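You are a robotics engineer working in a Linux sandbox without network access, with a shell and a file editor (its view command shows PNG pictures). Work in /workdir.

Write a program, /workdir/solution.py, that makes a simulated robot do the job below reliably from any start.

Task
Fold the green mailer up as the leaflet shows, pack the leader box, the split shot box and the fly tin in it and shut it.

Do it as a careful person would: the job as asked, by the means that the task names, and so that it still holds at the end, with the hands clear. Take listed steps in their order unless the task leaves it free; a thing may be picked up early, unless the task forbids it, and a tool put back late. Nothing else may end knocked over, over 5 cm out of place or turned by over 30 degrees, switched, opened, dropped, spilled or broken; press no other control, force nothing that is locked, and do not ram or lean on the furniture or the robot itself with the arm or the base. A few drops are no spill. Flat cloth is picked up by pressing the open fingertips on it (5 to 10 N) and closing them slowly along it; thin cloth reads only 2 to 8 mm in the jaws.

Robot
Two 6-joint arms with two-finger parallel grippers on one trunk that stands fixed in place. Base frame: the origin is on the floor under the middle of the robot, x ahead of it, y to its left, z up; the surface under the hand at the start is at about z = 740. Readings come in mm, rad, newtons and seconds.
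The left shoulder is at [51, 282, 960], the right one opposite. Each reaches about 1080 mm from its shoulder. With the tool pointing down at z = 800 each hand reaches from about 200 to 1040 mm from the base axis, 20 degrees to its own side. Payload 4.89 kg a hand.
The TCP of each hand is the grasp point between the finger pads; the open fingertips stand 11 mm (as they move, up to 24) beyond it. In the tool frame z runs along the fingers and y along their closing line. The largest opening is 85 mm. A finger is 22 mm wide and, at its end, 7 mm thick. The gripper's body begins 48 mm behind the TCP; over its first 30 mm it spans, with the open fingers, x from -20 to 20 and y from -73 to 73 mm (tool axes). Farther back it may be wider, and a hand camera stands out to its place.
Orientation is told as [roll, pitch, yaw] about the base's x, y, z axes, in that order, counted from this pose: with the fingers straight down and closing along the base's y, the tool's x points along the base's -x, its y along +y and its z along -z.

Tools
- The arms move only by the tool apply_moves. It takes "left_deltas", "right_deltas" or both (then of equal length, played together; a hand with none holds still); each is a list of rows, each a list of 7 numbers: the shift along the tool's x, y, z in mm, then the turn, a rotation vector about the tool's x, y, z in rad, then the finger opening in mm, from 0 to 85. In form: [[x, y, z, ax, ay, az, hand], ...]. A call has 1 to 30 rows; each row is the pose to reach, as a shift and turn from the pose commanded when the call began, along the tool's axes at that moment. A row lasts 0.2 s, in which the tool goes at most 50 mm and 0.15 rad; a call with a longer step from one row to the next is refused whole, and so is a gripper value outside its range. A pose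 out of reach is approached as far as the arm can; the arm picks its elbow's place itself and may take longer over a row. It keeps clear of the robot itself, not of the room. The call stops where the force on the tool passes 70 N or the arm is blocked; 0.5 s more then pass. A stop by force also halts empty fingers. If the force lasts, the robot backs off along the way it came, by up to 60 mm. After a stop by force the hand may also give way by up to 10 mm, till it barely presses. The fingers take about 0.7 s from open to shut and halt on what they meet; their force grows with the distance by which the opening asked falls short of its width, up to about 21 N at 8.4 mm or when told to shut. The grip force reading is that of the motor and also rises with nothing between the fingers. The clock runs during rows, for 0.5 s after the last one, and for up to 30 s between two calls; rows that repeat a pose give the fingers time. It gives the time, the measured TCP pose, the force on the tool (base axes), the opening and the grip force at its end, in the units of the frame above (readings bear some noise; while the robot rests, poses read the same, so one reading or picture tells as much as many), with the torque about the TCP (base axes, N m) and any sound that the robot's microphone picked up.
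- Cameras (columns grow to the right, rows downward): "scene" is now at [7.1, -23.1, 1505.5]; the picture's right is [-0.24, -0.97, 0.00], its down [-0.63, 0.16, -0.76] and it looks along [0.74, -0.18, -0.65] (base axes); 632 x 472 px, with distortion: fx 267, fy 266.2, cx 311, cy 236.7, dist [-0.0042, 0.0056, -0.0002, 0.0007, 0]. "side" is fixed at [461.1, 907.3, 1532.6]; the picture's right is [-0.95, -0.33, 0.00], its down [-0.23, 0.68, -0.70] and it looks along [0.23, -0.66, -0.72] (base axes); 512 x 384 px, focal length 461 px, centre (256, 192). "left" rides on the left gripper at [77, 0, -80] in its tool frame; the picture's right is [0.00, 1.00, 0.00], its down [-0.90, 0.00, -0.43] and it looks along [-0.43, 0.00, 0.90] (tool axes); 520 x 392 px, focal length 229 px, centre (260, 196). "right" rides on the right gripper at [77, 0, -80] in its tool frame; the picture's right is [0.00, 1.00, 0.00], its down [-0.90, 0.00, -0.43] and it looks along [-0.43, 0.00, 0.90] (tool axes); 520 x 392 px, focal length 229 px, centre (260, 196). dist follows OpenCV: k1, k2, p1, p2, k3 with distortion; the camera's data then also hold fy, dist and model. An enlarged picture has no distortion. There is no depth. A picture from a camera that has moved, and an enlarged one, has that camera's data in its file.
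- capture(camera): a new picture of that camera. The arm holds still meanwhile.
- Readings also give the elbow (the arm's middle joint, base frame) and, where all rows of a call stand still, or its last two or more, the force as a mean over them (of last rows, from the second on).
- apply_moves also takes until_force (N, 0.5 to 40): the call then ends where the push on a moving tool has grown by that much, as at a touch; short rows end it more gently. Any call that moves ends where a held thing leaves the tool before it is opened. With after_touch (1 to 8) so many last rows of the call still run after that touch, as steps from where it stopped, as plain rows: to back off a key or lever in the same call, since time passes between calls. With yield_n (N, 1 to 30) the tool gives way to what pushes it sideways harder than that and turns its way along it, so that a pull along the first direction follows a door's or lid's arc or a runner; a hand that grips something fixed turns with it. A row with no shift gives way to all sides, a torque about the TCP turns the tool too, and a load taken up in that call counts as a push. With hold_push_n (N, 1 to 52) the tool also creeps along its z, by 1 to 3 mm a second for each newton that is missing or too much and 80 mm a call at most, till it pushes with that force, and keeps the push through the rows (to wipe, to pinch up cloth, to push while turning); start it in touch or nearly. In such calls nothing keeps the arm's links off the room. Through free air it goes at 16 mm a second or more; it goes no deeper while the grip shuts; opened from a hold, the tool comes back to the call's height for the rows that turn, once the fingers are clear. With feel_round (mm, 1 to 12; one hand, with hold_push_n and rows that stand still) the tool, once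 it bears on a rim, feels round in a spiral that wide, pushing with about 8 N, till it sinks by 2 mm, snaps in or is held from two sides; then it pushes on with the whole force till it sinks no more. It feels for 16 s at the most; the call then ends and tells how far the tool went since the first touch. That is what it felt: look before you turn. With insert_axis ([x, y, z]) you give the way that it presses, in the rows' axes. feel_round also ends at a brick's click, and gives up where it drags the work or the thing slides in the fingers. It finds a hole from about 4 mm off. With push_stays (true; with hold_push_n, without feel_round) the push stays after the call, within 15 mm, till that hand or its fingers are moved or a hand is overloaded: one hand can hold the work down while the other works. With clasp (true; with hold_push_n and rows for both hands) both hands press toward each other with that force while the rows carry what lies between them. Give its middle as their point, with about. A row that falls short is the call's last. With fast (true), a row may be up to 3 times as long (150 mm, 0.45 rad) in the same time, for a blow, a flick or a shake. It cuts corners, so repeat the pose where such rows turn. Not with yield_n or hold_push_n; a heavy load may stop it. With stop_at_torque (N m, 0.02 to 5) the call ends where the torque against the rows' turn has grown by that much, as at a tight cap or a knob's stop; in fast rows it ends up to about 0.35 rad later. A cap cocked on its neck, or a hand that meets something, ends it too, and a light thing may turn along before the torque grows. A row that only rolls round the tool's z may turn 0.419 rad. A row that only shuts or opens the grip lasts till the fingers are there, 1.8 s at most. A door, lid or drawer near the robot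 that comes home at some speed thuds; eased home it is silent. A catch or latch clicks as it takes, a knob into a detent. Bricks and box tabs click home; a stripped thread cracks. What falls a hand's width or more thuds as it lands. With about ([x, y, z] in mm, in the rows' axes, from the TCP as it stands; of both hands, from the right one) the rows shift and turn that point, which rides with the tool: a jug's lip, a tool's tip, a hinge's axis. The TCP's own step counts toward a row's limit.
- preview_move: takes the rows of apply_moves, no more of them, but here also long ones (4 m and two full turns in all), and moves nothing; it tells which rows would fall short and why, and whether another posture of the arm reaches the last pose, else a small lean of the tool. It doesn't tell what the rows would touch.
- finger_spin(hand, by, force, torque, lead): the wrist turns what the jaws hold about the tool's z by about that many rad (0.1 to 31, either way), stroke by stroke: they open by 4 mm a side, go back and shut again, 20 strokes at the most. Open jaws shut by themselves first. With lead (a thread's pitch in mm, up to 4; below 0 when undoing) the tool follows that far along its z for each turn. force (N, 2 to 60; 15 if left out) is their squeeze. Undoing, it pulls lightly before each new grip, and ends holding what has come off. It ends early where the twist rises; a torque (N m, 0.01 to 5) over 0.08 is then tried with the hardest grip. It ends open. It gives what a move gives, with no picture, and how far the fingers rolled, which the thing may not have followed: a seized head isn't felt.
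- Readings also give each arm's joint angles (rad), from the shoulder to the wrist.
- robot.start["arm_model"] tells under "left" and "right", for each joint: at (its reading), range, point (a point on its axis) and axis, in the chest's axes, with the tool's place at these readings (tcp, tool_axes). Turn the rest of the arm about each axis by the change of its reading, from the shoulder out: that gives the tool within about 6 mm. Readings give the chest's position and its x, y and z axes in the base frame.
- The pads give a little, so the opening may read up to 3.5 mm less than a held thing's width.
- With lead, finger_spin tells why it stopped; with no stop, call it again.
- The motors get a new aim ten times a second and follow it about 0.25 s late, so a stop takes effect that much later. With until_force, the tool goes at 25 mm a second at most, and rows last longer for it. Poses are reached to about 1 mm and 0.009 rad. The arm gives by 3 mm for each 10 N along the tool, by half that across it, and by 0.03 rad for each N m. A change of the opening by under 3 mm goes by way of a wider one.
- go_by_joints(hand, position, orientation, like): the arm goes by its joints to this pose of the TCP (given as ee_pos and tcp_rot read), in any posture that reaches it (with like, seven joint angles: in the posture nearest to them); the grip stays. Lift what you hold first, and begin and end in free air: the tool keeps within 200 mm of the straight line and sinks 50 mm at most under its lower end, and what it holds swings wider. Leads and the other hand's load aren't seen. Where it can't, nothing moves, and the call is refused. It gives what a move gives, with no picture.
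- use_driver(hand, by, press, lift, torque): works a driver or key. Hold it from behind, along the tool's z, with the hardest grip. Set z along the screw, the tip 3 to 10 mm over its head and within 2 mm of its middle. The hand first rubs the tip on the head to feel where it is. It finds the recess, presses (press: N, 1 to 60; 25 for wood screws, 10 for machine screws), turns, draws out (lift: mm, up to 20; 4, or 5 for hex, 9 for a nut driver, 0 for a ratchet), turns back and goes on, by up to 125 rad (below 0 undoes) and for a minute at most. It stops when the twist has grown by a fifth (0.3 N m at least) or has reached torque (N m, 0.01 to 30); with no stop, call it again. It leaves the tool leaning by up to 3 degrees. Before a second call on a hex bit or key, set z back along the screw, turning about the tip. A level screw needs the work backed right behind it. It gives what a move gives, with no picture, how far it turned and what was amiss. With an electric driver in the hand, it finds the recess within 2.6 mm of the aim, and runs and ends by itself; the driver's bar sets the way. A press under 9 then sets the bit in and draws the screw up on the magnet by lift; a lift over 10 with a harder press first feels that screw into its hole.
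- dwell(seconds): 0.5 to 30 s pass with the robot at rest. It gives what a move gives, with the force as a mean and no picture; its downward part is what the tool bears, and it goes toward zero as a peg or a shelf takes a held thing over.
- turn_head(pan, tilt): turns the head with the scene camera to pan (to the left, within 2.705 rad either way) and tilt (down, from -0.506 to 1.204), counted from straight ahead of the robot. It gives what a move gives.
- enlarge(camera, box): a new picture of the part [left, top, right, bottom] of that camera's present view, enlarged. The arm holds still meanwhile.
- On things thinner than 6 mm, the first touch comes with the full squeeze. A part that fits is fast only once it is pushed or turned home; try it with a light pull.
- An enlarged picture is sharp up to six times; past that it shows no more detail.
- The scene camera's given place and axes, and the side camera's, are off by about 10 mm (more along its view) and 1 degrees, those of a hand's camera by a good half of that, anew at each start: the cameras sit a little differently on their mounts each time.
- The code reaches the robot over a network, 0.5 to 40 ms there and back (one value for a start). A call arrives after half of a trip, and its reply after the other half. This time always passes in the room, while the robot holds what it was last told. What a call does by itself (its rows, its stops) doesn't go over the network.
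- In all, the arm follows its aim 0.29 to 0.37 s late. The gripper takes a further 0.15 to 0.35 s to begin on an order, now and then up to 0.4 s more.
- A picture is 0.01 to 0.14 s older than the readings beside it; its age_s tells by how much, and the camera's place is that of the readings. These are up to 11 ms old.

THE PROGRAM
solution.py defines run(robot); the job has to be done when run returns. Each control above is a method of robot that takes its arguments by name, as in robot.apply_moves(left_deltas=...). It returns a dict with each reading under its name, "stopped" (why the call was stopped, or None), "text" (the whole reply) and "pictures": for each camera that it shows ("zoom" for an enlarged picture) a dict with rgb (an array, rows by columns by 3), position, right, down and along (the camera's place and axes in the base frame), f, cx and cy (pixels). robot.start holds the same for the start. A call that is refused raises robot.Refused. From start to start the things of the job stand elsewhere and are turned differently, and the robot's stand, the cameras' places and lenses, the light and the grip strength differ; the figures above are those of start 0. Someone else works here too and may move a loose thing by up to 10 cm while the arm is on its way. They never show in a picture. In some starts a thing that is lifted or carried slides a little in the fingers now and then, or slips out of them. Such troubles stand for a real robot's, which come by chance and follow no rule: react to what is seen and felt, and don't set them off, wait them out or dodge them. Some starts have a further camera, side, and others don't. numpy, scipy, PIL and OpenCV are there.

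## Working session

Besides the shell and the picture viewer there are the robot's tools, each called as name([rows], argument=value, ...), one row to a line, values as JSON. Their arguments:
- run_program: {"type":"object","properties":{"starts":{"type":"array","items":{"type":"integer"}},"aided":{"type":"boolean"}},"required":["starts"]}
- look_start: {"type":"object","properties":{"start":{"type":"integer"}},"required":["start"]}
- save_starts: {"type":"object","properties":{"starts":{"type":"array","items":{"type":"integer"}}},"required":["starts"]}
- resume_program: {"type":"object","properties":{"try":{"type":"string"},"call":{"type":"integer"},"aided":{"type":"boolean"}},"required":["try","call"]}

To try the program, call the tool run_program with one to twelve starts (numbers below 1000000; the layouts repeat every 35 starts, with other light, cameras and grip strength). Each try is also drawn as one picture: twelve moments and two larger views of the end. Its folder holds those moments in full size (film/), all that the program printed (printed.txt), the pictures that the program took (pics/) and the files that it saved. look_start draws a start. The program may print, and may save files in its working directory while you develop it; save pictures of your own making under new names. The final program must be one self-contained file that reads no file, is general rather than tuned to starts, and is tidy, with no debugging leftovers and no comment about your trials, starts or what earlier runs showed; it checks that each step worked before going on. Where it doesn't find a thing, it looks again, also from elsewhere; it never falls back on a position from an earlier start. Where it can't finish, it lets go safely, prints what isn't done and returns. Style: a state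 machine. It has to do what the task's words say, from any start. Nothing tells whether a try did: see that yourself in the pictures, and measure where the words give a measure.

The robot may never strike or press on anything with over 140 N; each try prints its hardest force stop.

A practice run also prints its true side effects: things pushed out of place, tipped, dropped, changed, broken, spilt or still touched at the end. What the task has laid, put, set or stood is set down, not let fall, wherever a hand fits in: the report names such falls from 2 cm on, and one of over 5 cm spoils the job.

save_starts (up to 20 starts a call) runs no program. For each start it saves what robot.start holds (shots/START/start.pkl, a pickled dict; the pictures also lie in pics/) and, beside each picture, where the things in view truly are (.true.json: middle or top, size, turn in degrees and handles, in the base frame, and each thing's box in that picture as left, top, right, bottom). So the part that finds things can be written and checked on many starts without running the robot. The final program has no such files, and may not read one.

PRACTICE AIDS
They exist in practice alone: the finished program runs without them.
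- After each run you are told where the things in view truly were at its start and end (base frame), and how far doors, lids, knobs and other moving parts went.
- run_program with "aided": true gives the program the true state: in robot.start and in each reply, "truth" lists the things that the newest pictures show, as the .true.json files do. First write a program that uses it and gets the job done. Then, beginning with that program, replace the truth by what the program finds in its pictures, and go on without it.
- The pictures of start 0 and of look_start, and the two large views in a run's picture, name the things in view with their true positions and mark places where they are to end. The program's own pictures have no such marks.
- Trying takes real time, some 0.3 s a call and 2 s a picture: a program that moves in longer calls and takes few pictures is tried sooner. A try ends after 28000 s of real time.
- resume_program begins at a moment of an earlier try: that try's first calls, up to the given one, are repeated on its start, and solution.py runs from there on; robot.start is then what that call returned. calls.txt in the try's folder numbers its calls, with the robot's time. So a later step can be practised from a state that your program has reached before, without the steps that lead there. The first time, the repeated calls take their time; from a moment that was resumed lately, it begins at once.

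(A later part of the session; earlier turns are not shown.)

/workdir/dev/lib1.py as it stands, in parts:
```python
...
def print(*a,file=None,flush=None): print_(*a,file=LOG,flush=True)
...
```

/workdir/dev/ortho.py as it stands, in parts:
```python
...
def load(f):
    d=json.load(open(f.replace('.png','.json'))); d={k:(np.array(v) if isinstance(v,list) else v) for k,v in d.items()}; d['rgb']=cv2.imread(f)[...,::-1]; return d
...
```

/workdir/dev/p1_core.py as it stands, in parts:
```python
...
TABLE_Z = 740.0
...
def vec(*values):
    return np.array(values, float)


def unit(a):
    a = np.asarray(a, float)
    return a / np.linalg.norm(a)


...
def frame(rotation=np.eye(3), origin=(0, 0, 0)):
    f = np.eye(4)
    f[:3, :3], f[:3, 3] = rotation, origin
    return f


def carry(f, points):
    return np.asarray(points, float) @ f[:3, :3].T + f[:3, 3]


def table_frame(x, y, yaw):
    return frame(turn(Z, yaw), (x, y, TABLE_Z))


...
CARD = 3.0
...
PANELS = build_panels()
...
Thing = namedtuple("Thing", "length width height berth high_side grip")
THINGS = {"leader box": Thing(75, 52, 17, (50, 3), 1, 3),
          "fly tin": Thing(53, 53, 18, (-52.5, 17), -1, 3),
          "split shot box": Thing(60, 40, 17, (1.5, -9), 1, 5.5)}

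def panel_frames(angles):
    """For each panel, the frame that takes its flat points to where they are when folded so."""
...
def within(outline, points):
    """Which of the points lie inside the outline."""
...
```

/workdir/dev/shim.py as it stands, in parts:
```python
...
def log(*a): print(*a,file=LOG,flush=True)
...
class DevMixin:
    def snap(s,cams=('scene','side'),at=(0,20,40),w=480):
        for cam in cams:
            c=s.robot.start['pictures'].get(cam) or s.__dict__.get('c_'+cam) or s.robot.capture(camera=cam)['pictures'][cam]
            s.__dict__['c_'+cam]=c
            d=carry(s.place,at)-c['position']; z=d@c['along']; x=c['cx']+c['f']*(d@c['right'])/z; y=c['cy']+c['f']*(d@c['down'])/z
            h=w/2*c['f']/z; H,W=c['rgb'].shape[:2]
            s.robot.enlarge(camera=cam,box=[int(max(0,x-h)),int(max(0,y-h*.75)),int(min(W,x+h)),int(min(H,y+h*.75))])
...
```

View /workdir/my/a.png

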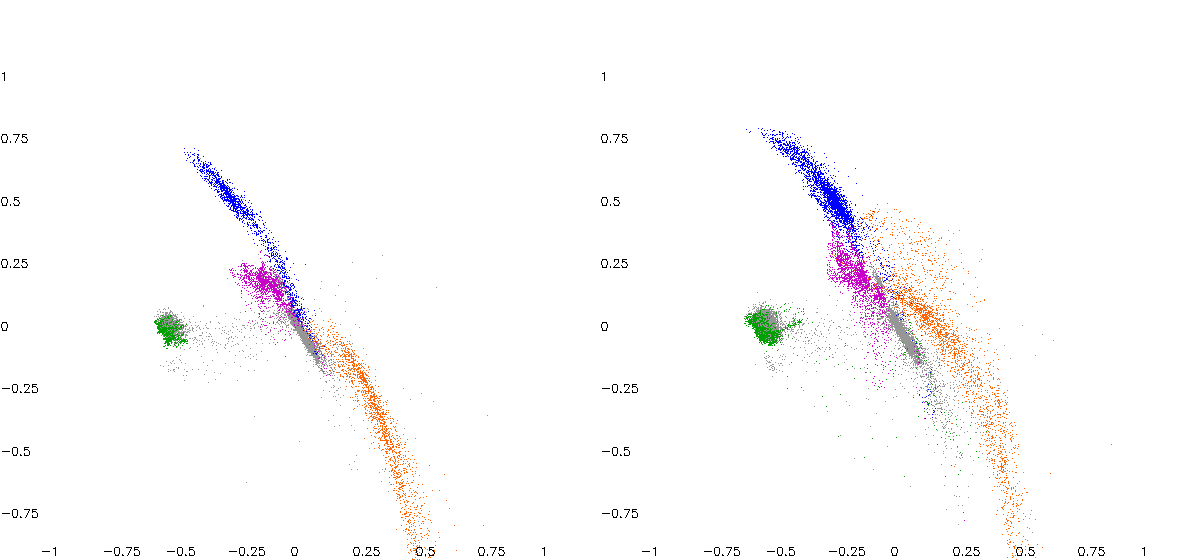

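```bash
cd /workdir
cat > dev/p2_eyes.py <<'EOF'


# ---------------------------------------------------------------- pictures

CAMERAS = ("scene", "left", "right")


def sample(image, pixels):
    pixels = np.asarray(pixels, np.float32)
    return cv2.remap(image, pixels[..., 0], pixels[..., 1], cv2.INTER_LINEAR, borderMode=cv2.BORDER_REPLICATE)


def camera_frame(picture):
    return frame(np.column_stack([picture[key] for key in ("right", "down", "along")]), picture["position"])


def tint(rgb):
    """Red and blue against green, as logarithms: much the same in light and in shade."""
    rgb = cv2.GaussianBlur(rgb.astype(np.float32), (0, 0), 0.7) + 4
    return np.log(rgb[..., [0, 2]] / rgb[..., 1:2])


class View:
    """A picture, with its colours told relative to that of the table."""

    def __init__(self, camera, picture, wood, mounts):
        self.camera, self.mounts = camera, mounts
        self.given = camera_frame(picture)
        self.f, self.centre = picture["f"], vec(picture["cx"], picture["cy"]) - 0.5
        self.size = vec(*picture["rgb"].shape[1::-1])
        self.light = np.log(picture["rgb"].mean(axis=2, dtype=np.float32) + 4)
        self.tint = tint(picture["rgb"]) - np.float32(wood)
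        self.green = np.clip(self.tint @ np.float32([-2.2, -1.2]), 0, 1)

    @property
    def pose(self):
        return self.given @ self.mounts[self.camera]

    def project(self, points):
        local = carry(np.linalg.inv(self.pose), points)
        return self.centre + self.f * local[..., :2] / np.maximum(local[..., 2:], 1)

    def shows(self, pixels, margin=0):
        return ((pixels >= margin) & (pixels <= self.size - 1 - margin)).all(axis=-1)


class Chart:
    """A grid on the table; its rows run along x and its columns along y."""

    def __init__(self, low, high, cell):
        self.low, self.cell = vec(*low), cell
        self.x, self.y = np.meshgrid(*(np.arange(a, b, cell) for a, b in zip(low, high)), indexing="ij")

    def pixels(self, view, height=0.0):
        return view.project(np.dstack([self.x, self.y, np.full(self.x.shape, TABLE_Z + height)]))

    def cells(self, points):
        return ((np.asarray(points)[..., :2] - self.low) / self.cell)[..., ::-1]

    def cover(self, polygons):
        return filled(self.x.shape, [self.cells(polygon) for polygon in polygons])

    def distance(self, mask):
        return self.cell * cv2.distanceTransform(np.uint8(~mask), cv2.DIST_L2, 5)

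    def away_from(self, point):
        return np.hypot(self.x - point[0], self.y - point[1])


TABLE = Chart((300, -860), (1200, 700), 4.0)


def filled(shape, polygons):
    mask = np.zeros(shape, np.uint8)
    for polygon in polygons:
        cv2.fillPoly(mask, [np.int32(np.clip(polygon, -1e4, 1e4) * 16)], 1, shift=4)
    return mask > 0


def patches(mask, least):
    """The connected patches of a mask with at least so many cells, the largest first."""
    count, labels, stats, _ = cv2.connectedComponentsWithStats(np.uint8(mask))
    areas = stats[:, cv2.CC_STAT_AREA]
    return [labels == i for i in sorted(range(1, count), key=lambda i: -areas[i]) if areas[i] >= least]


def find_table(view):
    """The x of the table's near edge and the y of its right end."""
    light = cv2.blur(sample(view.light, TABLE.pixels(view)), (2, 2))
    x, y = TABLE.x[:, 0], TABLE.y[0]
    rise = np.median((np.roll(light, -2, 0) - np.roll(light, 2, 0))[:, abs(y) < 450], axis=1)
    edge = x[np.argmax(np.convolve(rise, np.ones(4), "same") * (x > 330) * (x < 750))]
    rise = np.median((np.roll(light, -2, 1) - np.roll(light, 2, 1))[x > edge + 100], axis=0)
    return edge, y[np.argmax(np.convolve(rise, np.ones(4), "same") * (y > -830) * (y < -450))]


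def find_clutter(view):
    """Where the table is hidden by something, going by its colour and by dark marks."""
    pixels = TABLE.pixels(view)
    light = sample(view.light, pixels)
    marked = cv2.morphologyEx(light, cv2.MORPH_BLACKHAT, np.ones((7, 7), np.uint8)) > 0.22
    odd = marked | (np.linalg.norm(sample(view.tint, pixels) - np.float32([0.03, -0.07]), axis=2) > 0.21)
    return np.any([np.zeros_like(odd)] + patches(odd, 25), axis=0)


# ---------------------------------------------------------------- seeing the mailer

def build_rim():
    """Points round every panel: its number, the point, the way out and whether the card is cut there."""
    rows = []
    for number, panel in enumerate(PANELS.values()):
        for a, b in zip(panel.outline, np.roll(panel.outline, -1, axis=0)):
            count = int(np.linalg.norm(b - a) / 7.5)
            out = unit((b - a)[::-1] * (1, -1))
            if within(panel.outline, ((a + b) / 2 + out / 2)[None])[0]:
                out = -out
            rows += [(number, *(a + (b - a) * (i + 0.5) / count), CARD / 2, *out, 0) for i in range(count)]
    rows = np.array(rows)
    joined = np.any([within(panel.outline, rows[:, 1:3] + rows[:, 4:6]) for panel in PANELS.values()], axis=0)
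    return rows[:, 0].astype(int), rows[:, 1:4], rows[:, 4:7], ~joined


RIM_PANEL, RIM_POINT, RIM_OUT, RIM_CUT = build_rim()


class Mailer:
    """Where the mailer lies and how far each of its creases is folded."""

    def __init__(self, x, y, yaw, angles):
        self.x, self.y, self.yaw = x, y, yaw
        self.angles = {name: angles.get(name, 0.0) for name in PANELS if name != "base"}
        self.place = table_frame(x, y, yaw)
        self.frames = self.place @ np.array(list(panel_frames(angles).values()))

    def bent(self, changes):
        return Mailer(self.x, self.y, self.yaw, {**self.angles, **changes})

    def moved(self, dx, dy, dyaw):
        return Mailer(self.x + dx, self.y + dy, self.yaw + dyaw, self.angles)

    def outlines(self):
        return [carry(f, np.insert(panel.outline, 2, CARD / 2, axis=1)) for f, panel in zip(self.frames, PANELS.values())]

    def rim(self, which, points):
        frames = self.frames[RIM_PANEL[which]]
        return np.einsum("nij,nj->ni", frames[:, :3, :3], points) + frames[:, :3, 3]

    def depth(self, eye, points):
        """How far behind each point the ray from the eye first meets the card."""
        distance = np.linalg.norm(points - eye, axis=1)
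        first = np.full(len(points), np.inf)
        for inverse, panel in zip(np.linalg.inv(self.frames), PANELS.values()):
            start, ray = carry(inverse, eye), (points - eye) @ inverse[:3, :3].T
            t = (CARD / 2 - start[2]) / (ray[:, 2] + 1e-9)
            hit = (t > 0) & within(panel.outline, start + t[:, None] * ray)
            first[hit] = np.minimum(first, (t - 1) * distance)[hit]
        return first

    def edges(self, view):
        """The rim points at which green should be seen to end, their pixels and a millimetre outward in pixels."""
        eye, every = view.pose[:3, 3], np.arange(len(RIM_POINT))
        rotations = self.frames[RIM_PANEL, :3, :3]
        sight = np.einsum("nij,ni->nj", rotations, eye - self.rim(every, RIM_POINT))
        distance = np.linalg.norm(sight, axis=1, keepdims=True)
        sight /= distance
        face = np.sign(sight[:, 2:])
        facing = (sight * RIM_OUT).sum(axis=1, keepdims=True)
        across = RIM_OUT * abs(sight[:, 2:]) - face * facing * Z
        across /= np.linalg.norm(across, axis=1, keepdims=True) + 1e-9
        flat = RIM_POINT + face * CARD / 2 * Z
        points, beyond = self.rim(every, flat), self.rim(every, flat + 4.5 * across)
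        pixels = view.project(points)
        seen = (self.depth(eye, self.rim(every, flat - 2 * across)) > -1) & (abs(sight[:, 2]) > 0.12) & view.shows(pixels, 8)
        behind = self.depth(eye, beyond)
        seen &= np.isinf(behind) | (RIM_CUT & (facing[:, 0] > 0.4) & (behind > -5))
        return every[seen], flat[seen], pixels[seen], (view.project(beyond) - pixels)[seen] / 4.5


def edge_search(view, pixels, outward, reach):
    """How far outward from each pixel the green ends, and how clearly."""
    offsets = np.arange(-reach - 1.5, reach + 1.51, 0.25)
    green = sample(view.green, pixels[:, None] + offsets[:, None] * outward[:, None])
    drop, offsets = green[:, :-12] - green[:, 12:], offsets[6:-6]
    best = np.argmax(cv2.blur(drop, (7, 1)) * (1 - 0.5 * (offsets / reach) ** 2), axis=1)
    return offsets[best], drop[np.arange(len(best)), best]


def support(mailer, views):
    """For every edge point that should be seen, its panel's number and whether it is seen."""
    numbers, found = [np.zeros(0, int)], [np.zeros(0, bool)]
    for view in views:
        which, _, pixels, outward = mailer.edges(view)
        if len(which):
            numbers.append(RIM_PANEL[which])
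            found.append(edge_search(view, pixels, outward, 1.5)[1] > 0.3)
    return np.concatenate(numbers), np.concatenate(found)


def fit_edges(mailer, views, reaches, creases=(), cameras=()):
    """Fits the mailer's place, the named creases and the named cameras' mounts to the edges in the views."""
    mounts = views[0].mounts
    first = dict(mounts)
    spread = np.concatenate([(1, 30, 30, 10), np.full(len(creases), 6), np.tile((6, 6, 6, 0.7, 0.7, 0.7), len(cameras))])

    def apply(change):
        for camera, six in zip(cameras, change[4 + len(creases):].reshape(-1, 6)):
            mounts[camera] = first[camera] @ frame(cv2.Rodrigues(np.radians(six[3:]))[0], six[:3])
        angles = {name: mailer.angles[name] + by for name, by in zip(creases, change[4:])}
        return Mailer(mailer.x + change[1], mailer.y + change[2], mailer.yaw + change[3], {**mailer.angles, **angles})

    def misses(change):
        model = apply(change)
        return np.concatenate([((view.project(model.rim(which, flat)) - found) * across).sum(axis=1) + change[0]
                               for view, which, flat, found, across in matches])

    change = np.zeros(len(spread))
    for reach in reaches:
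        model, matches = apply(change), []
        for view in views:
            which, flat, pixels, outward = model.edges(view)
            if len(which):
                offset, clarity = edge_search(view, pixels, outward, reach)
                along = view.project(model.rim(which, flat + np.cross(RIM_OUT[which], Z))) - pixels
                across = along[:, ::-1] * (1, -1)
                across /= (across * outward).sum(axis=1, keepdims=True)
                clear = clarity > 0.3
                matches.append((view, which[clear], flat[clear], (pixels + offset[:, None] * outward)[clear], across[clear]))
        if not matches:
            break
        miss = misses(change)
        slopes = np.column_stack([(misses(change + 0.05 * one) - miss) / 0.05 for one in np.eye(len(change))])
        step = np.zeros(len(change))
        for scale in np.geomspace(reach, max(0.8, reach / 5), 4):
            weighted = slopes.T * 0.3 / (1 + ((miss + slopes @ step) / scale) ** 2) ** 2
            step = -np.linalg.solve(weighted @ slopes + np.diag(spread ** -2.0), weighted @ miss + change / spread ** 2)
        change = change + step
    return apply(change)


def silhouette(mailer, view, shrink=3):
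    return filled(view.green[::shrink, ::shrink].shape, [view.project(outline) / shrink for outline in mailer.outlines()])


def overlap(a, b):
    return (a & b).sum() / max(1, (a | b).sum())


def locate_mailer(view, angles):
    """Searches the whole view for a mailer folded so. Gives it and how well it matches."""
    def on_table(mask):
        ray = view.pose[:3, :3] @ vec(*(np.argwhere(mask).mean(axis=0)[::-1] - view.centre), view.f)
        return (view.pose[:3, 3] + ray * (TABLE_Z - view.pose[2, 3]) / ray[2])[:2]

    best = None, 0.0
    green = cv2.morphologyEx(np.uint8(cv2.blur(view.green, (3, 3)) > 0.55), cv2.MORPH_OPEN, np.ones((3, 3), np.uint8))
    for patch in patches(green, 400)[:3]:
        middle = on_table(patch)
        for yaw in range(-270, 90, 6):
            mailer = Mailer(*middle, yaw, angles)
            shape = silhouette(mailer, view, 1)
            if shape.any():
                mailer = mailer.moved(*(middle - on_table(shape)), 0)
                best = max(best, (mailer, overlap(silhouette(mailer, view, 1), patch)), key=lambda pair: pair[1])
    return best


# ---------------------------------------------------------------- seeing the things

def thing_colour(view, name):
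    red, blue = view.tint[..., 0], view.tint[..., 1]
    if name == "leader box":
        return (red > 0.17) & (red + 0.3 * blue > 0.12)
    if name == "split shot box":
        return (blue > 0.42) & (red < -0.22)
    return (red < -0.07) & (blue > 0.09) & (blue < 0.38) & (red > -0.33)


def find_thing(view, name, chart):
    """The frame of a thing on the chart and how well it matches, from the patch of its colour."""
    thing = THINGS[name]
    pixels = chart.pixels(view, thing.height)
    mask = (sample(np.float32(thing_colour(view, name)), pixels) > 0.5) & view.shows(pixels)
    mask = cv2.morphologyEx(np.uint8(mask), cv2.MORPH_CLOSE, np.ones((3, 3), np.uint8))
    eye, best = view.pose[:3, 3], (None, 0.0)
    for patch in patches(mask, 0.25 * thing.length * thing.width / chart.cell ** 2):
        top = cv2.convexHull(np.float32(np.column_stack([chart.x[patch], chart.y[patch]])))
        foot = np.float32(eye[:2] + (top - eye[:2]) * (eye[2] - TABLE_Z) / (eye[2] - TABLE_Z - thing.height))
        area, shape = cv2.intersectConvexConvex(top, foot)
        if not area:
            continue
        middle, sides, yaw = cv2.minAreaRect(shape)
        fullness = np.pi / 4 if thing.length == thing.width else 0.95
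        match = np.exp(-abs(max(sides) / thing.length - 1) - abs(min(sides) / thing.width - 1) - abs(area / np.prod(sides) - fullness))
        if match > best[1]:
            best = table_frame(*middle, yaw + 90 * (sides[1] > sides[0])), match
    return best
EOF
cat > dev/t1.py <<'EOF'
import pickle,json,glob,time
exec(open('/workdir/dev/chk.py').read()); np.set_printoptions(precision=1)
T=[]
for s in range(35):
    d=pickle.load(open(f'shots/{s}/start.pkl','rb')); tr={t['name']:t for f in glob.glob(f'shots/{s}/pics/*.true.json') for t in json.load(open(f))['things']}
    M={c:np.eye(4) for c in CAMERAS}; V=[]
    for c in CAMERAS:
        v=View(c,d['pictures'][c],(0,0),M); px=Chart((600,-500),(1000,500),10).pixels(v); ok=v.shows(px); l=sample(v.light,px)[ok]
        V.append(View(c,d['pictures'][c],np.median(sample(v.tint,px)[ok][l>np.median(l)],0),M))
    t0=time.time(); m,q=locate_mailer(V[0],{}); t1=time.time(); m=fit_edges(m,V[:1],(15,8,4)); m=fit_edges(m,V,(30,20,12,8,5,3,3),cameras=CAMERAS); g=tr['green mailer']
    e,r=find_table(V[0]); out=[]
    for n in THINGS:
        f,k=find_thing(V[0],n,Chart((e,r),(e+560,560),2.)); out.append('-' if f is None else f"{np.linalg.norm(f[:2,3]-tr[n]['centre'][:2]):.0f}/{k:.2f}" if n in tr else '?')
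    print(s,f'{q:.2f}',vec(m.x-g['centre'][0],m.y-g['centre'][1],(m.yaw-g['yaw']+180)%360-180),f'{support(m,V)[1].mean():.2f}',e,r,*out,f'{t1-t0:.1f} {time.time()-t1:.1f}')
    im=sample(d['pictures']['scene']['rgb'],TABLE.pixels(V[0])); c=find_clutter(V[0]); im[c]=im[c]//2+(0,0,127); im[TABLE.x==e]=255; im[TABLE.y==r]=255; T.append(im[::-1,::-1])
cv2.imwrite('my/a.png',np.vstack([np.hstack([T[i] for i in r]) for r in ((0,10,11),(13,14,26),(20,32,33))])[...,::-1])
EOF
python3 dev/t1.py
```

```text
0 0.93 [ 0.9 -1.5 -0.4] 0.65 468.0 -576.0 6/0.80 9/0.65 4/0.46 0.2 0.3
1 0.92 [ 1.6 -3.   0.4] 0.61 572.0 -620.0 8/0.76 10/0.53 6/0.48 0.2 0.2
2 0.90 [-1.4 -2.3  0.1] 0.60 516.0 -624.0 8/0.69 4/0.64 4/0.49 0.2 0.3
3 0.93 [-5.9  0.5 -0.7] 0.64 512.0 -668.0 7/0.83 6/0.62 3/0.47 0.3 0.3
4 0.94 [ 0.7 -2.3 -0.5] 0.62 468.0 -572.0 4/0.87 12/0.65 5/0.59 0.2 0.2
5 0.94 [4.2 1.  0.1] 0.56 524.0 -608.0 6/0.80 13/0.63 5/0.43 0.2 0.2
6 0.96 [ 5.4 -1.  -0.5] 0.60 472.0 -728.0 10/0.73 20/0.66 8/0.55 0.2 0.3
7 0.93 [-2.3 -0.1  0.1] 0.76 568.0 -668.0 3/0.82 5/0.63 2/0.48 0.2 0.3
8 0.92 [ 2.3  0.2 -0.5] 0.71 572.0 -564.0 1/0.80 14/0.55 5/0.62 0.3 0.2
9 0.96 [-0.2  2.6 -0.2] 0.72 468.0 -568.0 1/0.89 10/0.65 4/0.57 0.1 0.3
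10 0.97 [-4.4 -1.6  0.4] 0.79 416.0 -672.0 6/0.82 392/0.76 6/0.53 0.5 0.2
11 0.88 [ 2.  -0.9  0. ] 0.64 472.0 -664.0 1/0.86 12/0.60 3/0.56 0.1 0.2
12 0.94 [-0.2  8.6  0. ] 0.62 520.0 -624.0 7/0.77 19/0.57 10/0.55 0.2 0.2
13 0.95 [ 1.3 -0.7  0.1] 0.73 472.0 -720.0 3/0.81 9/0.63 3/0.54 0.3 0.2
14 0.97 [-2.9  0.2  0.3] 0.79 464.0 -616.0 3/0.90 5/0.57 1/0.63 0.3 0.2
15 0.92 [ 0.8 -3.5  0.4] 0.63 572.0 -620.0 4/0.87 13/0.56 6/0.59 0.3 0.2
16 0.95 [-1.7  0.8 -0.6] 0.57 516.0 -620.0 2/0.85 7/0.59 2/0.58 0.1 0.2
17 0.92 [ 0.4 -4.1 -0.4] 0.59 524.0 -608.0 3/0.93 9/0.60 3/0.55 0.1 0.2
18 0.94 [-0.2 -3.8 -0.5] 0.58 568.0 -612.0 7/0.84 8/0.52 4/0.42 0.1 0.2
19 0.94 [-1.6 -2.5 -0.6] 0.56 568.0 -620.0 5/0.84 9/0.60 4/0.55 0.1 0.2
20 0.94 [ 0.3 -4.1  0.4] 0.55 520.0 -660.0 7/0.80 11/0.66 1/0.43 0.1 0.2
21 0.95 [ 2.1 -2.6 -0.3] 0.52 528.0 -712.0 11/0.76 16/0.51 12/0.35 0.1 0.2
22 0.93 [-1.7  0.9  0.1] 0.72 568.0 -564.0 2/0.85 13/0.61 1/0.54 0.1 0.2
23 0.92 [ 2.3 -3.2 -0.6] 0.54 468.0 -588.0 14/0.84 29/0.69 20/0.45 0.1 0.2
24 0.90 [ 8.7 -4.3  0.2] 0.89 428.0 -568.0 10/0.94 15/0.59 12/0.70 0.3 0.2
25 0.94 [2.3 3.  0.5] 0.76 520.0 -568.0 5/0.82 11/0.54 9/0.56 0.3 0.2
26 0.89 [ 1.3 -1.9  0.4] 0.76 472.0 -564.0 4/0.87 9/0.56 5/0.55 0.3 0.2
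27 0.95 [ 0.9 -2.7  0.4] 0.63 468.0 -572.0 5/0.85 7/0.66 6/0.54 0.1 0.2
28 0.96 [2.7 0.1 0.2] 0.62 524.0 -572.0 11/0.80 11/0.63 5/0.28 0.1 0.2
29 0.93 [-3.9 -3.2 -0.3] 0.72 468.0 -724.0 7/0.86 10/0.63 6/0.63 0.1 0.2
30 0.92 [-6.1  4.7 -0.3] 0.62 512.0 -608.0 6/0.87 9/0.62 7/0.52 0.1 0.2
31 0.96 [3.7 3.7 0.9] 0.69 472.0 -560.0 8/0.90 12/0.60 11/0.43 0.3 0.2
32 0.95 [-1.8  0.4  0.1] 0.89 416.0 -616.0 2/0.86 8/0.58 4/0.61 0.4 0.2
33 0.92 [-3.5 -0.8  0.3] 0.69 568.0 -664.0 5/0.69 8/0.61 2/0.53 0.1 0.2
34 0.95 [-1.5 -1.3  0.8] 0.68 568.0 -572.0 3/0.76 4/0.61 8/0.56 0.3 0.2
```

```bash
cd /workdir && ls && wc dev/*
```

```text
dev
dump.py
mont.py
my
pics
runs
shots
solution.py
start0
   74   267  4564 dev/chk.py
   19    47   776 dev/e1.py
   19    44  1114 dev/e2.py
   17    54  1190 dev/e3.py
    4    64   364 dev/last.sh
   16    54   966 dev/lay.py
   60   386  2968 dev/lib0.py
   49   193  2804 dev/lib1.py
    3    22   186 dev/mk.sh
   19    61  1159 dev/ortho.py
  269  1454 11059 dev/p1_core.py
  296  1629 13712 dev/p2_eyes.py
  366  2259 18508 dev/p3_job.py
   80   364  5437 dev/shim.py
   16    78  1447 dev/t1.py
   11    41   544 dev/tile.py
 1318  7017 66798 total
```

```bash
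cd /workdir && cat dev/p1_core.py
```

```text
"""Folds the green mailer, packs three things in it and shuts it.

The mailer's frame has its origin on the table under the middle of the base panel,
u to the mailer's right, v toward its lid and z up. Lengths are mm, angles degrees.
"""
import re
from collections import namedtuple

import cv2
import numpy as np
from scipy.spatial.transform import Rotation

X, Y, Z = np.eye(3)
HANDS = ("left", "right")
HAND = {-1: "left", 1: "right"}
SIDE = {"left": -1, "right": 1}
TOOL_DOWN = np.diag([-1.0, 1.0, -1.0])
TABLE_Z = 740.0


class Failure(Exception):
    """A step that cannot be brought off."""


# ---------------------------------------------------------------- geometry

def vec(*values):
    return np.array(values, float)


def unit(a):
    a = np.asarray(a, float)
    return a / np.linalg.norm(a)


def cos_sin(degrees):
    return np.cos(np.radians(degrees)), np.sin(np.radians(degrees))


def turn(axis, degrees):
    return cv2.Rodrigues(unit(axis) * np.radians(degrees))[0]


def frame(rotation=np.eye(3), origin=(0, 0, 0)):
    f = np.eye(4)
    f[:3, :3], f[:3, 3] = rotation, origin
    return f


def carry(f, points):
    return np.asarray(points, float) @ f[:3, :3].T + f[:3, 3]


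def table_frame(x, y, yaw):
    return frame(turn(Z, yaw), (x, y, TABLE_Z))


def steps(start, end, size):
    """Evenly spaced values after start, up to and with end."""
    return np.linspace(start, end, max(1, int(np.ceil(abs(end - start) / size))) + 1)[1:]


# ---------------------------------------------------------------- the mailer

CARD = 3.0
Panel = namedtuple("Panel", "parent hinge outward length outline")


def build_panels():
    """The blank as it lies flat: each panel's crease, reach from it and outline."""
    def whole(half):
        return half + [(-u, v) for u, v in half[::-1]]

    def flip(points, su, sv):
        return [(su * u, sv * v) for u, v in points]

    wall = [(94.8, 51.6), (94.8, 114.0)]
    notch = [(10.7, 114.0), (9.2, 108.7), (5.3, 104.8), (1.0, 103.5)]
    ear = [(94.8, 54.6), (137, 55.3), (141, 59.3), (141, 96), (116.4, 110.6), (94.8, 112)]
    wing = [(87.1, 117.4), (99, 119.7), (112, 125.8), (129, 140.6), (141, 159), (141, 188), (87.1, 207.5)]
    flap = [(82.5, 214), (82.5, 248), (80.8, 256.5), (76, 264), (68.5, 268.8), (60, 270.5)]
    table = {"base": (None, (0, 0), (0, 1), 0, whole([(98.2, -51.6), (98.2, 51.6)])),
             "front wall": ("base", (0, -51.6), (0, -1), 62.4, flip(whole(wall + notch), 1, -1)),
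             "back wall": ("base", (0, 51.6), (0, 1), 62.8, whole(wall)),
             "lid": ("back wall", (0, 114.4), (0, 1), 99.6, whole([(87.1, 114.4), (87.1, 214)])),
             "tuck flap": ("lid", (0, 214), (0, 1), 56.5, whole(flap))}
    for s, side in HAND.items():
        out = (s, 0)
        for name, parent, u0, u1, v0, v1 in (("outer wall", "base", 98.2, 161.2, 52.7, 52.7),
                                             ("wall top", side + " outer wall", 161.2, 168.1, 48.3, 48),
                                             ("inner wall", side + " wall top", 168.1, 228.7, 48, 45.6)):
            outline = flip([(u0, -v0), (u1, -v1), (u1, v1), (u0, v0)], s, 1)
            table[f"{side} {name}"] = (parent, (s * u0, 0), out, u1 - u0, outline)
        table[side + " front ear"] = ("front wall", (s * 94.8, -78), out, 46.2, flip(ear, s, -1))
        table[side + " back ear"] = ("back wall", (s * 94.8, 78), out, 46.2, flip(ear, s, 1))
        table[side + " lid wing"] = ("lid", (s * 87.1, 173), out, 53.9, flip(wing, s, 1))
    return {name: Panel(parent, vec(*hinge, CARD / 2), vec(*out, 0), length, np.array(outline, float))
            for name, (parent, hinge, out, length, outline) in table.items()}


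PANELS = build_panels()

# Size, then how each thing is laid down: its middle, the side of the finger held higher, its height in the fingers.
Thing = namedtuple("Thing", "length width height berth high_side grip")
THINGS = {"leader box": Thing(75, 52, 17, (50, 3), 1, 3),
          "fly tin": Thing(53, 53, 18, (-52.5, 17), -1, 3),
          "split shot box": Thing(60, 40, 17, (1.5, -9), 1, 5.5)}


def panel_frames(angles):
    """For each panel, the frame that takes its flat points to where they are when folded so."""
    frames = {"base": np.eye(4)}
    for name, panel in PANELS.items():
        if panel.parent:
            rotation = turn(np.cross(panel.outward, Z), angles.get(name, 0.0))
            frames[name] = frames[panel.parent] @ frame(rotation, panel.hinge - rotation @ panel.hinge)
    return frames


# ---------------------------------------------------------------- the hands

Pose = namedtuple("Pose", "tip axes gap")
PAD_HALF_WIDTH, PAD_THICKNESS = 11.0, 7.0


def tip_length(gap):
    return np.interp(gap, [0, 20, 40, 60, 72, 85], [23.8, 24.1, 22.3, 18.8, 15.5, 10.8])


def aim(wrist, camera):
    """Tool axes with the wrist in one direction from the tips and the camera toward another."""
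    z = -unit(wrist)
    x = unit(vec(*camera) - z * (z @ vec(*camera)))
    return np.column_stack([x, np.cross(z, x), z])


def tip_corners(axes, gap=0.0):
    """The outer corners of the fingertips, from the middle between them."""
    return np.array([axes @ (i * PAD_HALF_WIDTH, j * (gap / 2 + PAD_THICKNESS), 0)
                     for i in (-1, 1) for j in (-1, 1)])


def reach_toward(axes, direction, gap=0.0):
    return (tip_corners(axes, gap) @ direction).max()


def finger_points(gap):
    """Points along the fingers' edges, in tool axes from the middle between the tips."""
    pad = [(11, 0, 37), (11, 0, 0), (11, 7, 0), (11, 7, 37), (19, 7, 42), (19, 7, 60)]
    back = [(7, 7, 3), (7, 13, 14), (7, 13, 35), (13, 23, 44), (13, 32, 51)]
    edge = np.vstack([np.linspace(a, b, 16) for line in (pad, back) for a, b in zip(line, line[1:])])
    return np.vstack([(edge + gap / 2 * Y) * (i, j, -1) for i in (-1, 1) for j in (-1, 1)])


def within(outline, points):
    """Which of the points lie inside the outline."""
    a, b = outline, np.roll(outline, -1, axis=0)
    x, y = points[:, :1], points[:, 1:2]
    crosses = (a[:, 1] > y) != (b[:, 1] > y)
    beyond = ((b[:, 0] - a[:, 0]) * (y - a[:, 1]) > (x - a[:, 0]) * (b[:, 1] - a[:, 1])) == (b[:, 1] > a[:, 1])
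    return (crosses & beyond).sum(axis=1) % 2 == 1


def touching(angles, name, spot, axes, gap=0.0):
    """The pose in which the fingers just touch a panel's outer face, the tips at a spot of the blank."""
    f = panel_frames(angles)[name]
    local = f[:3, :3].T @ axes
    corners = tip_corners(local, gap)
    weights = np.exp(corners[:, 2] / 2)
    tip = vec(*spot, 0) - weights @ corners / weights.sum()
    points = tip + finger_points(gap) @ local.T
    tip[2] -= points[within(PANELS[name].outline, points), 2].max()
    return Pose(carry(f, tip), axes, gap)


def placed(f, pose):
    return Pose(carry(f, pose.tip), f[:3, :3] @ pose.axes, pose.gap)


def shifted(pose, by=(0, 0, 0), gap=None):
    return Pose(pose.tip + vec(*by), pose.axes, pose.gap if gap is None else gap)


def pressing(pose, force):
    """Where to aim so that the springy arm, held up at this pose, exerts that force."""
    along = pose.axes[:, 2]
    return shifted(pose, 0.23 * vec(*force) + 0.25 * along * (along @ vec(*force)))


class Hands:
    """Moves the fingertips along poses given in the base frame."""
    ROWS = 30

    def __init__(self, robot):
        self.robot, self.reading = robot, robot.start
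        self.clicks = 0
        self.aimed = {}
        for hand in HANDS:
            self.adopt(hand, min(self.gap(hand), 85.0))

    def gap(self, hand):
        return self.reading[hand + "_finger_gap"]

    def force(self, hand):
        return vec(*self.reading[hand + "_ft_force"])

    def tool(self, hand):
        axes = Rotation.from_euler("xyz", self.reading[hand + "_tcp_rot"]).as_matrix() @ TOOL_DOWN
        return frame(axes, self.reading[hand + "_ee_pos"])

    def measured(self, hand, gap=None):
        gap = self.gap(hand) if gap is None else gap
        return placed(self.tool(hand), Pose(tip_length(gap) * Z, np.eye(3), gap))

    def adopt(self, hand, gap):
        self.aimed[hand] = self.measured(hand, gap)

    def note(self, reading):
        self.reading = reading
        self.clicks += "click" in reading["text"]

    def wait(self, seconds):
        self.note(self.robot.dwell(seconds=seconds))

    def move(self, paths, step=45.0, spin=0.14):
        """Plays one list of poses for each hand given, in step. Tells whether they ran through."""
        rows, hiccups = self.interpolate(paths, step, spin), 0
        while any(rows.values()):
            batch = {hand: poses[:self.ROWS] for hand, poses in rows.items()}
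            self.note(self.robot.apply_moves(**{hand + "_deltas": [self.delta(self.aimed[hand], pose) for pose in poses]
                                                for hand, poses in batch.items()}))
            stop = self.reading["stopped"] or ""
            if not stop and "short by" not in self.reading["text"]:
                self.aimed.update({hand: poses[-1] for hand, poses in batch.items()})
                rows = {hand: poses[self.ROWS:] for hand, poses in rows.items()}
                continue
            # A stop makes both hands go slack where they are, also one that was holding the work down.
            number = re.search(r"row (\d+)", stop)
            reached = int(number.group(1)) if number else self.ROWS
            rows = {hand: rows[hand][min(len(rows[hand]), reached) - 1:] if hand in rows else [self.aimed[hand]]
                    for hand in (HANDS if stop else rows)}
            for hand, poses in rows.items():
                self.adopt(hand, poses[0].gap)
            hiccups += 1
            if "held thing" not in stop or hiccups > 6:
                return False
            rows = self.interpolate(rows, step, spin)
        return True

    def interpolate(self, paths, step, spin):
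        rows = {hand: [self.aimed[hand]] for hand in paths}
        for i in range(max(map(len, paths.values()))):
            legs = {}
            for hand, path in paths.items():
                a, b = rows[hand][-1], path[min(i, len(path) - 1)]
                legs[hand] = a, b, Rotation.from_matrix(a.axes.T @ b.axes).as_rotvec()
            count = max(max(np.linalg.norm(self.delta(a, b)[:3]) / step, np.linalg.norm(twist) / spin, 1)
                        for a, b, twist in legs.values())
            for hand, (a, b, twist) in legs.items():
                rows[hand] += [Pose(a.tip + t * (b.tip - a.tip) + (1 - t) * (tip_length(b.gap) - tip_length(a.gap)) * a.axes[:, 2],
                                    a.axes @ cv2.Rodrigues(twist * t)[0], b.gap) for t in steps(0, 1, 1.0001 / count)]
        return {hand: poses[1:] for hand, poses in rows.items()}

    @staticmethod
    def delta(start, end):
        a, b = (pose.tip - tip_length(pose.gap) * pose.axes[:, 2] for pose in (start, end))
        twist = Rotation.from_matrix(start.axes.T @ end.axes).as_rotvec()
        return [float(value) for value in (*start.axes.T @ (b - a), *twist, end.gap)]
```

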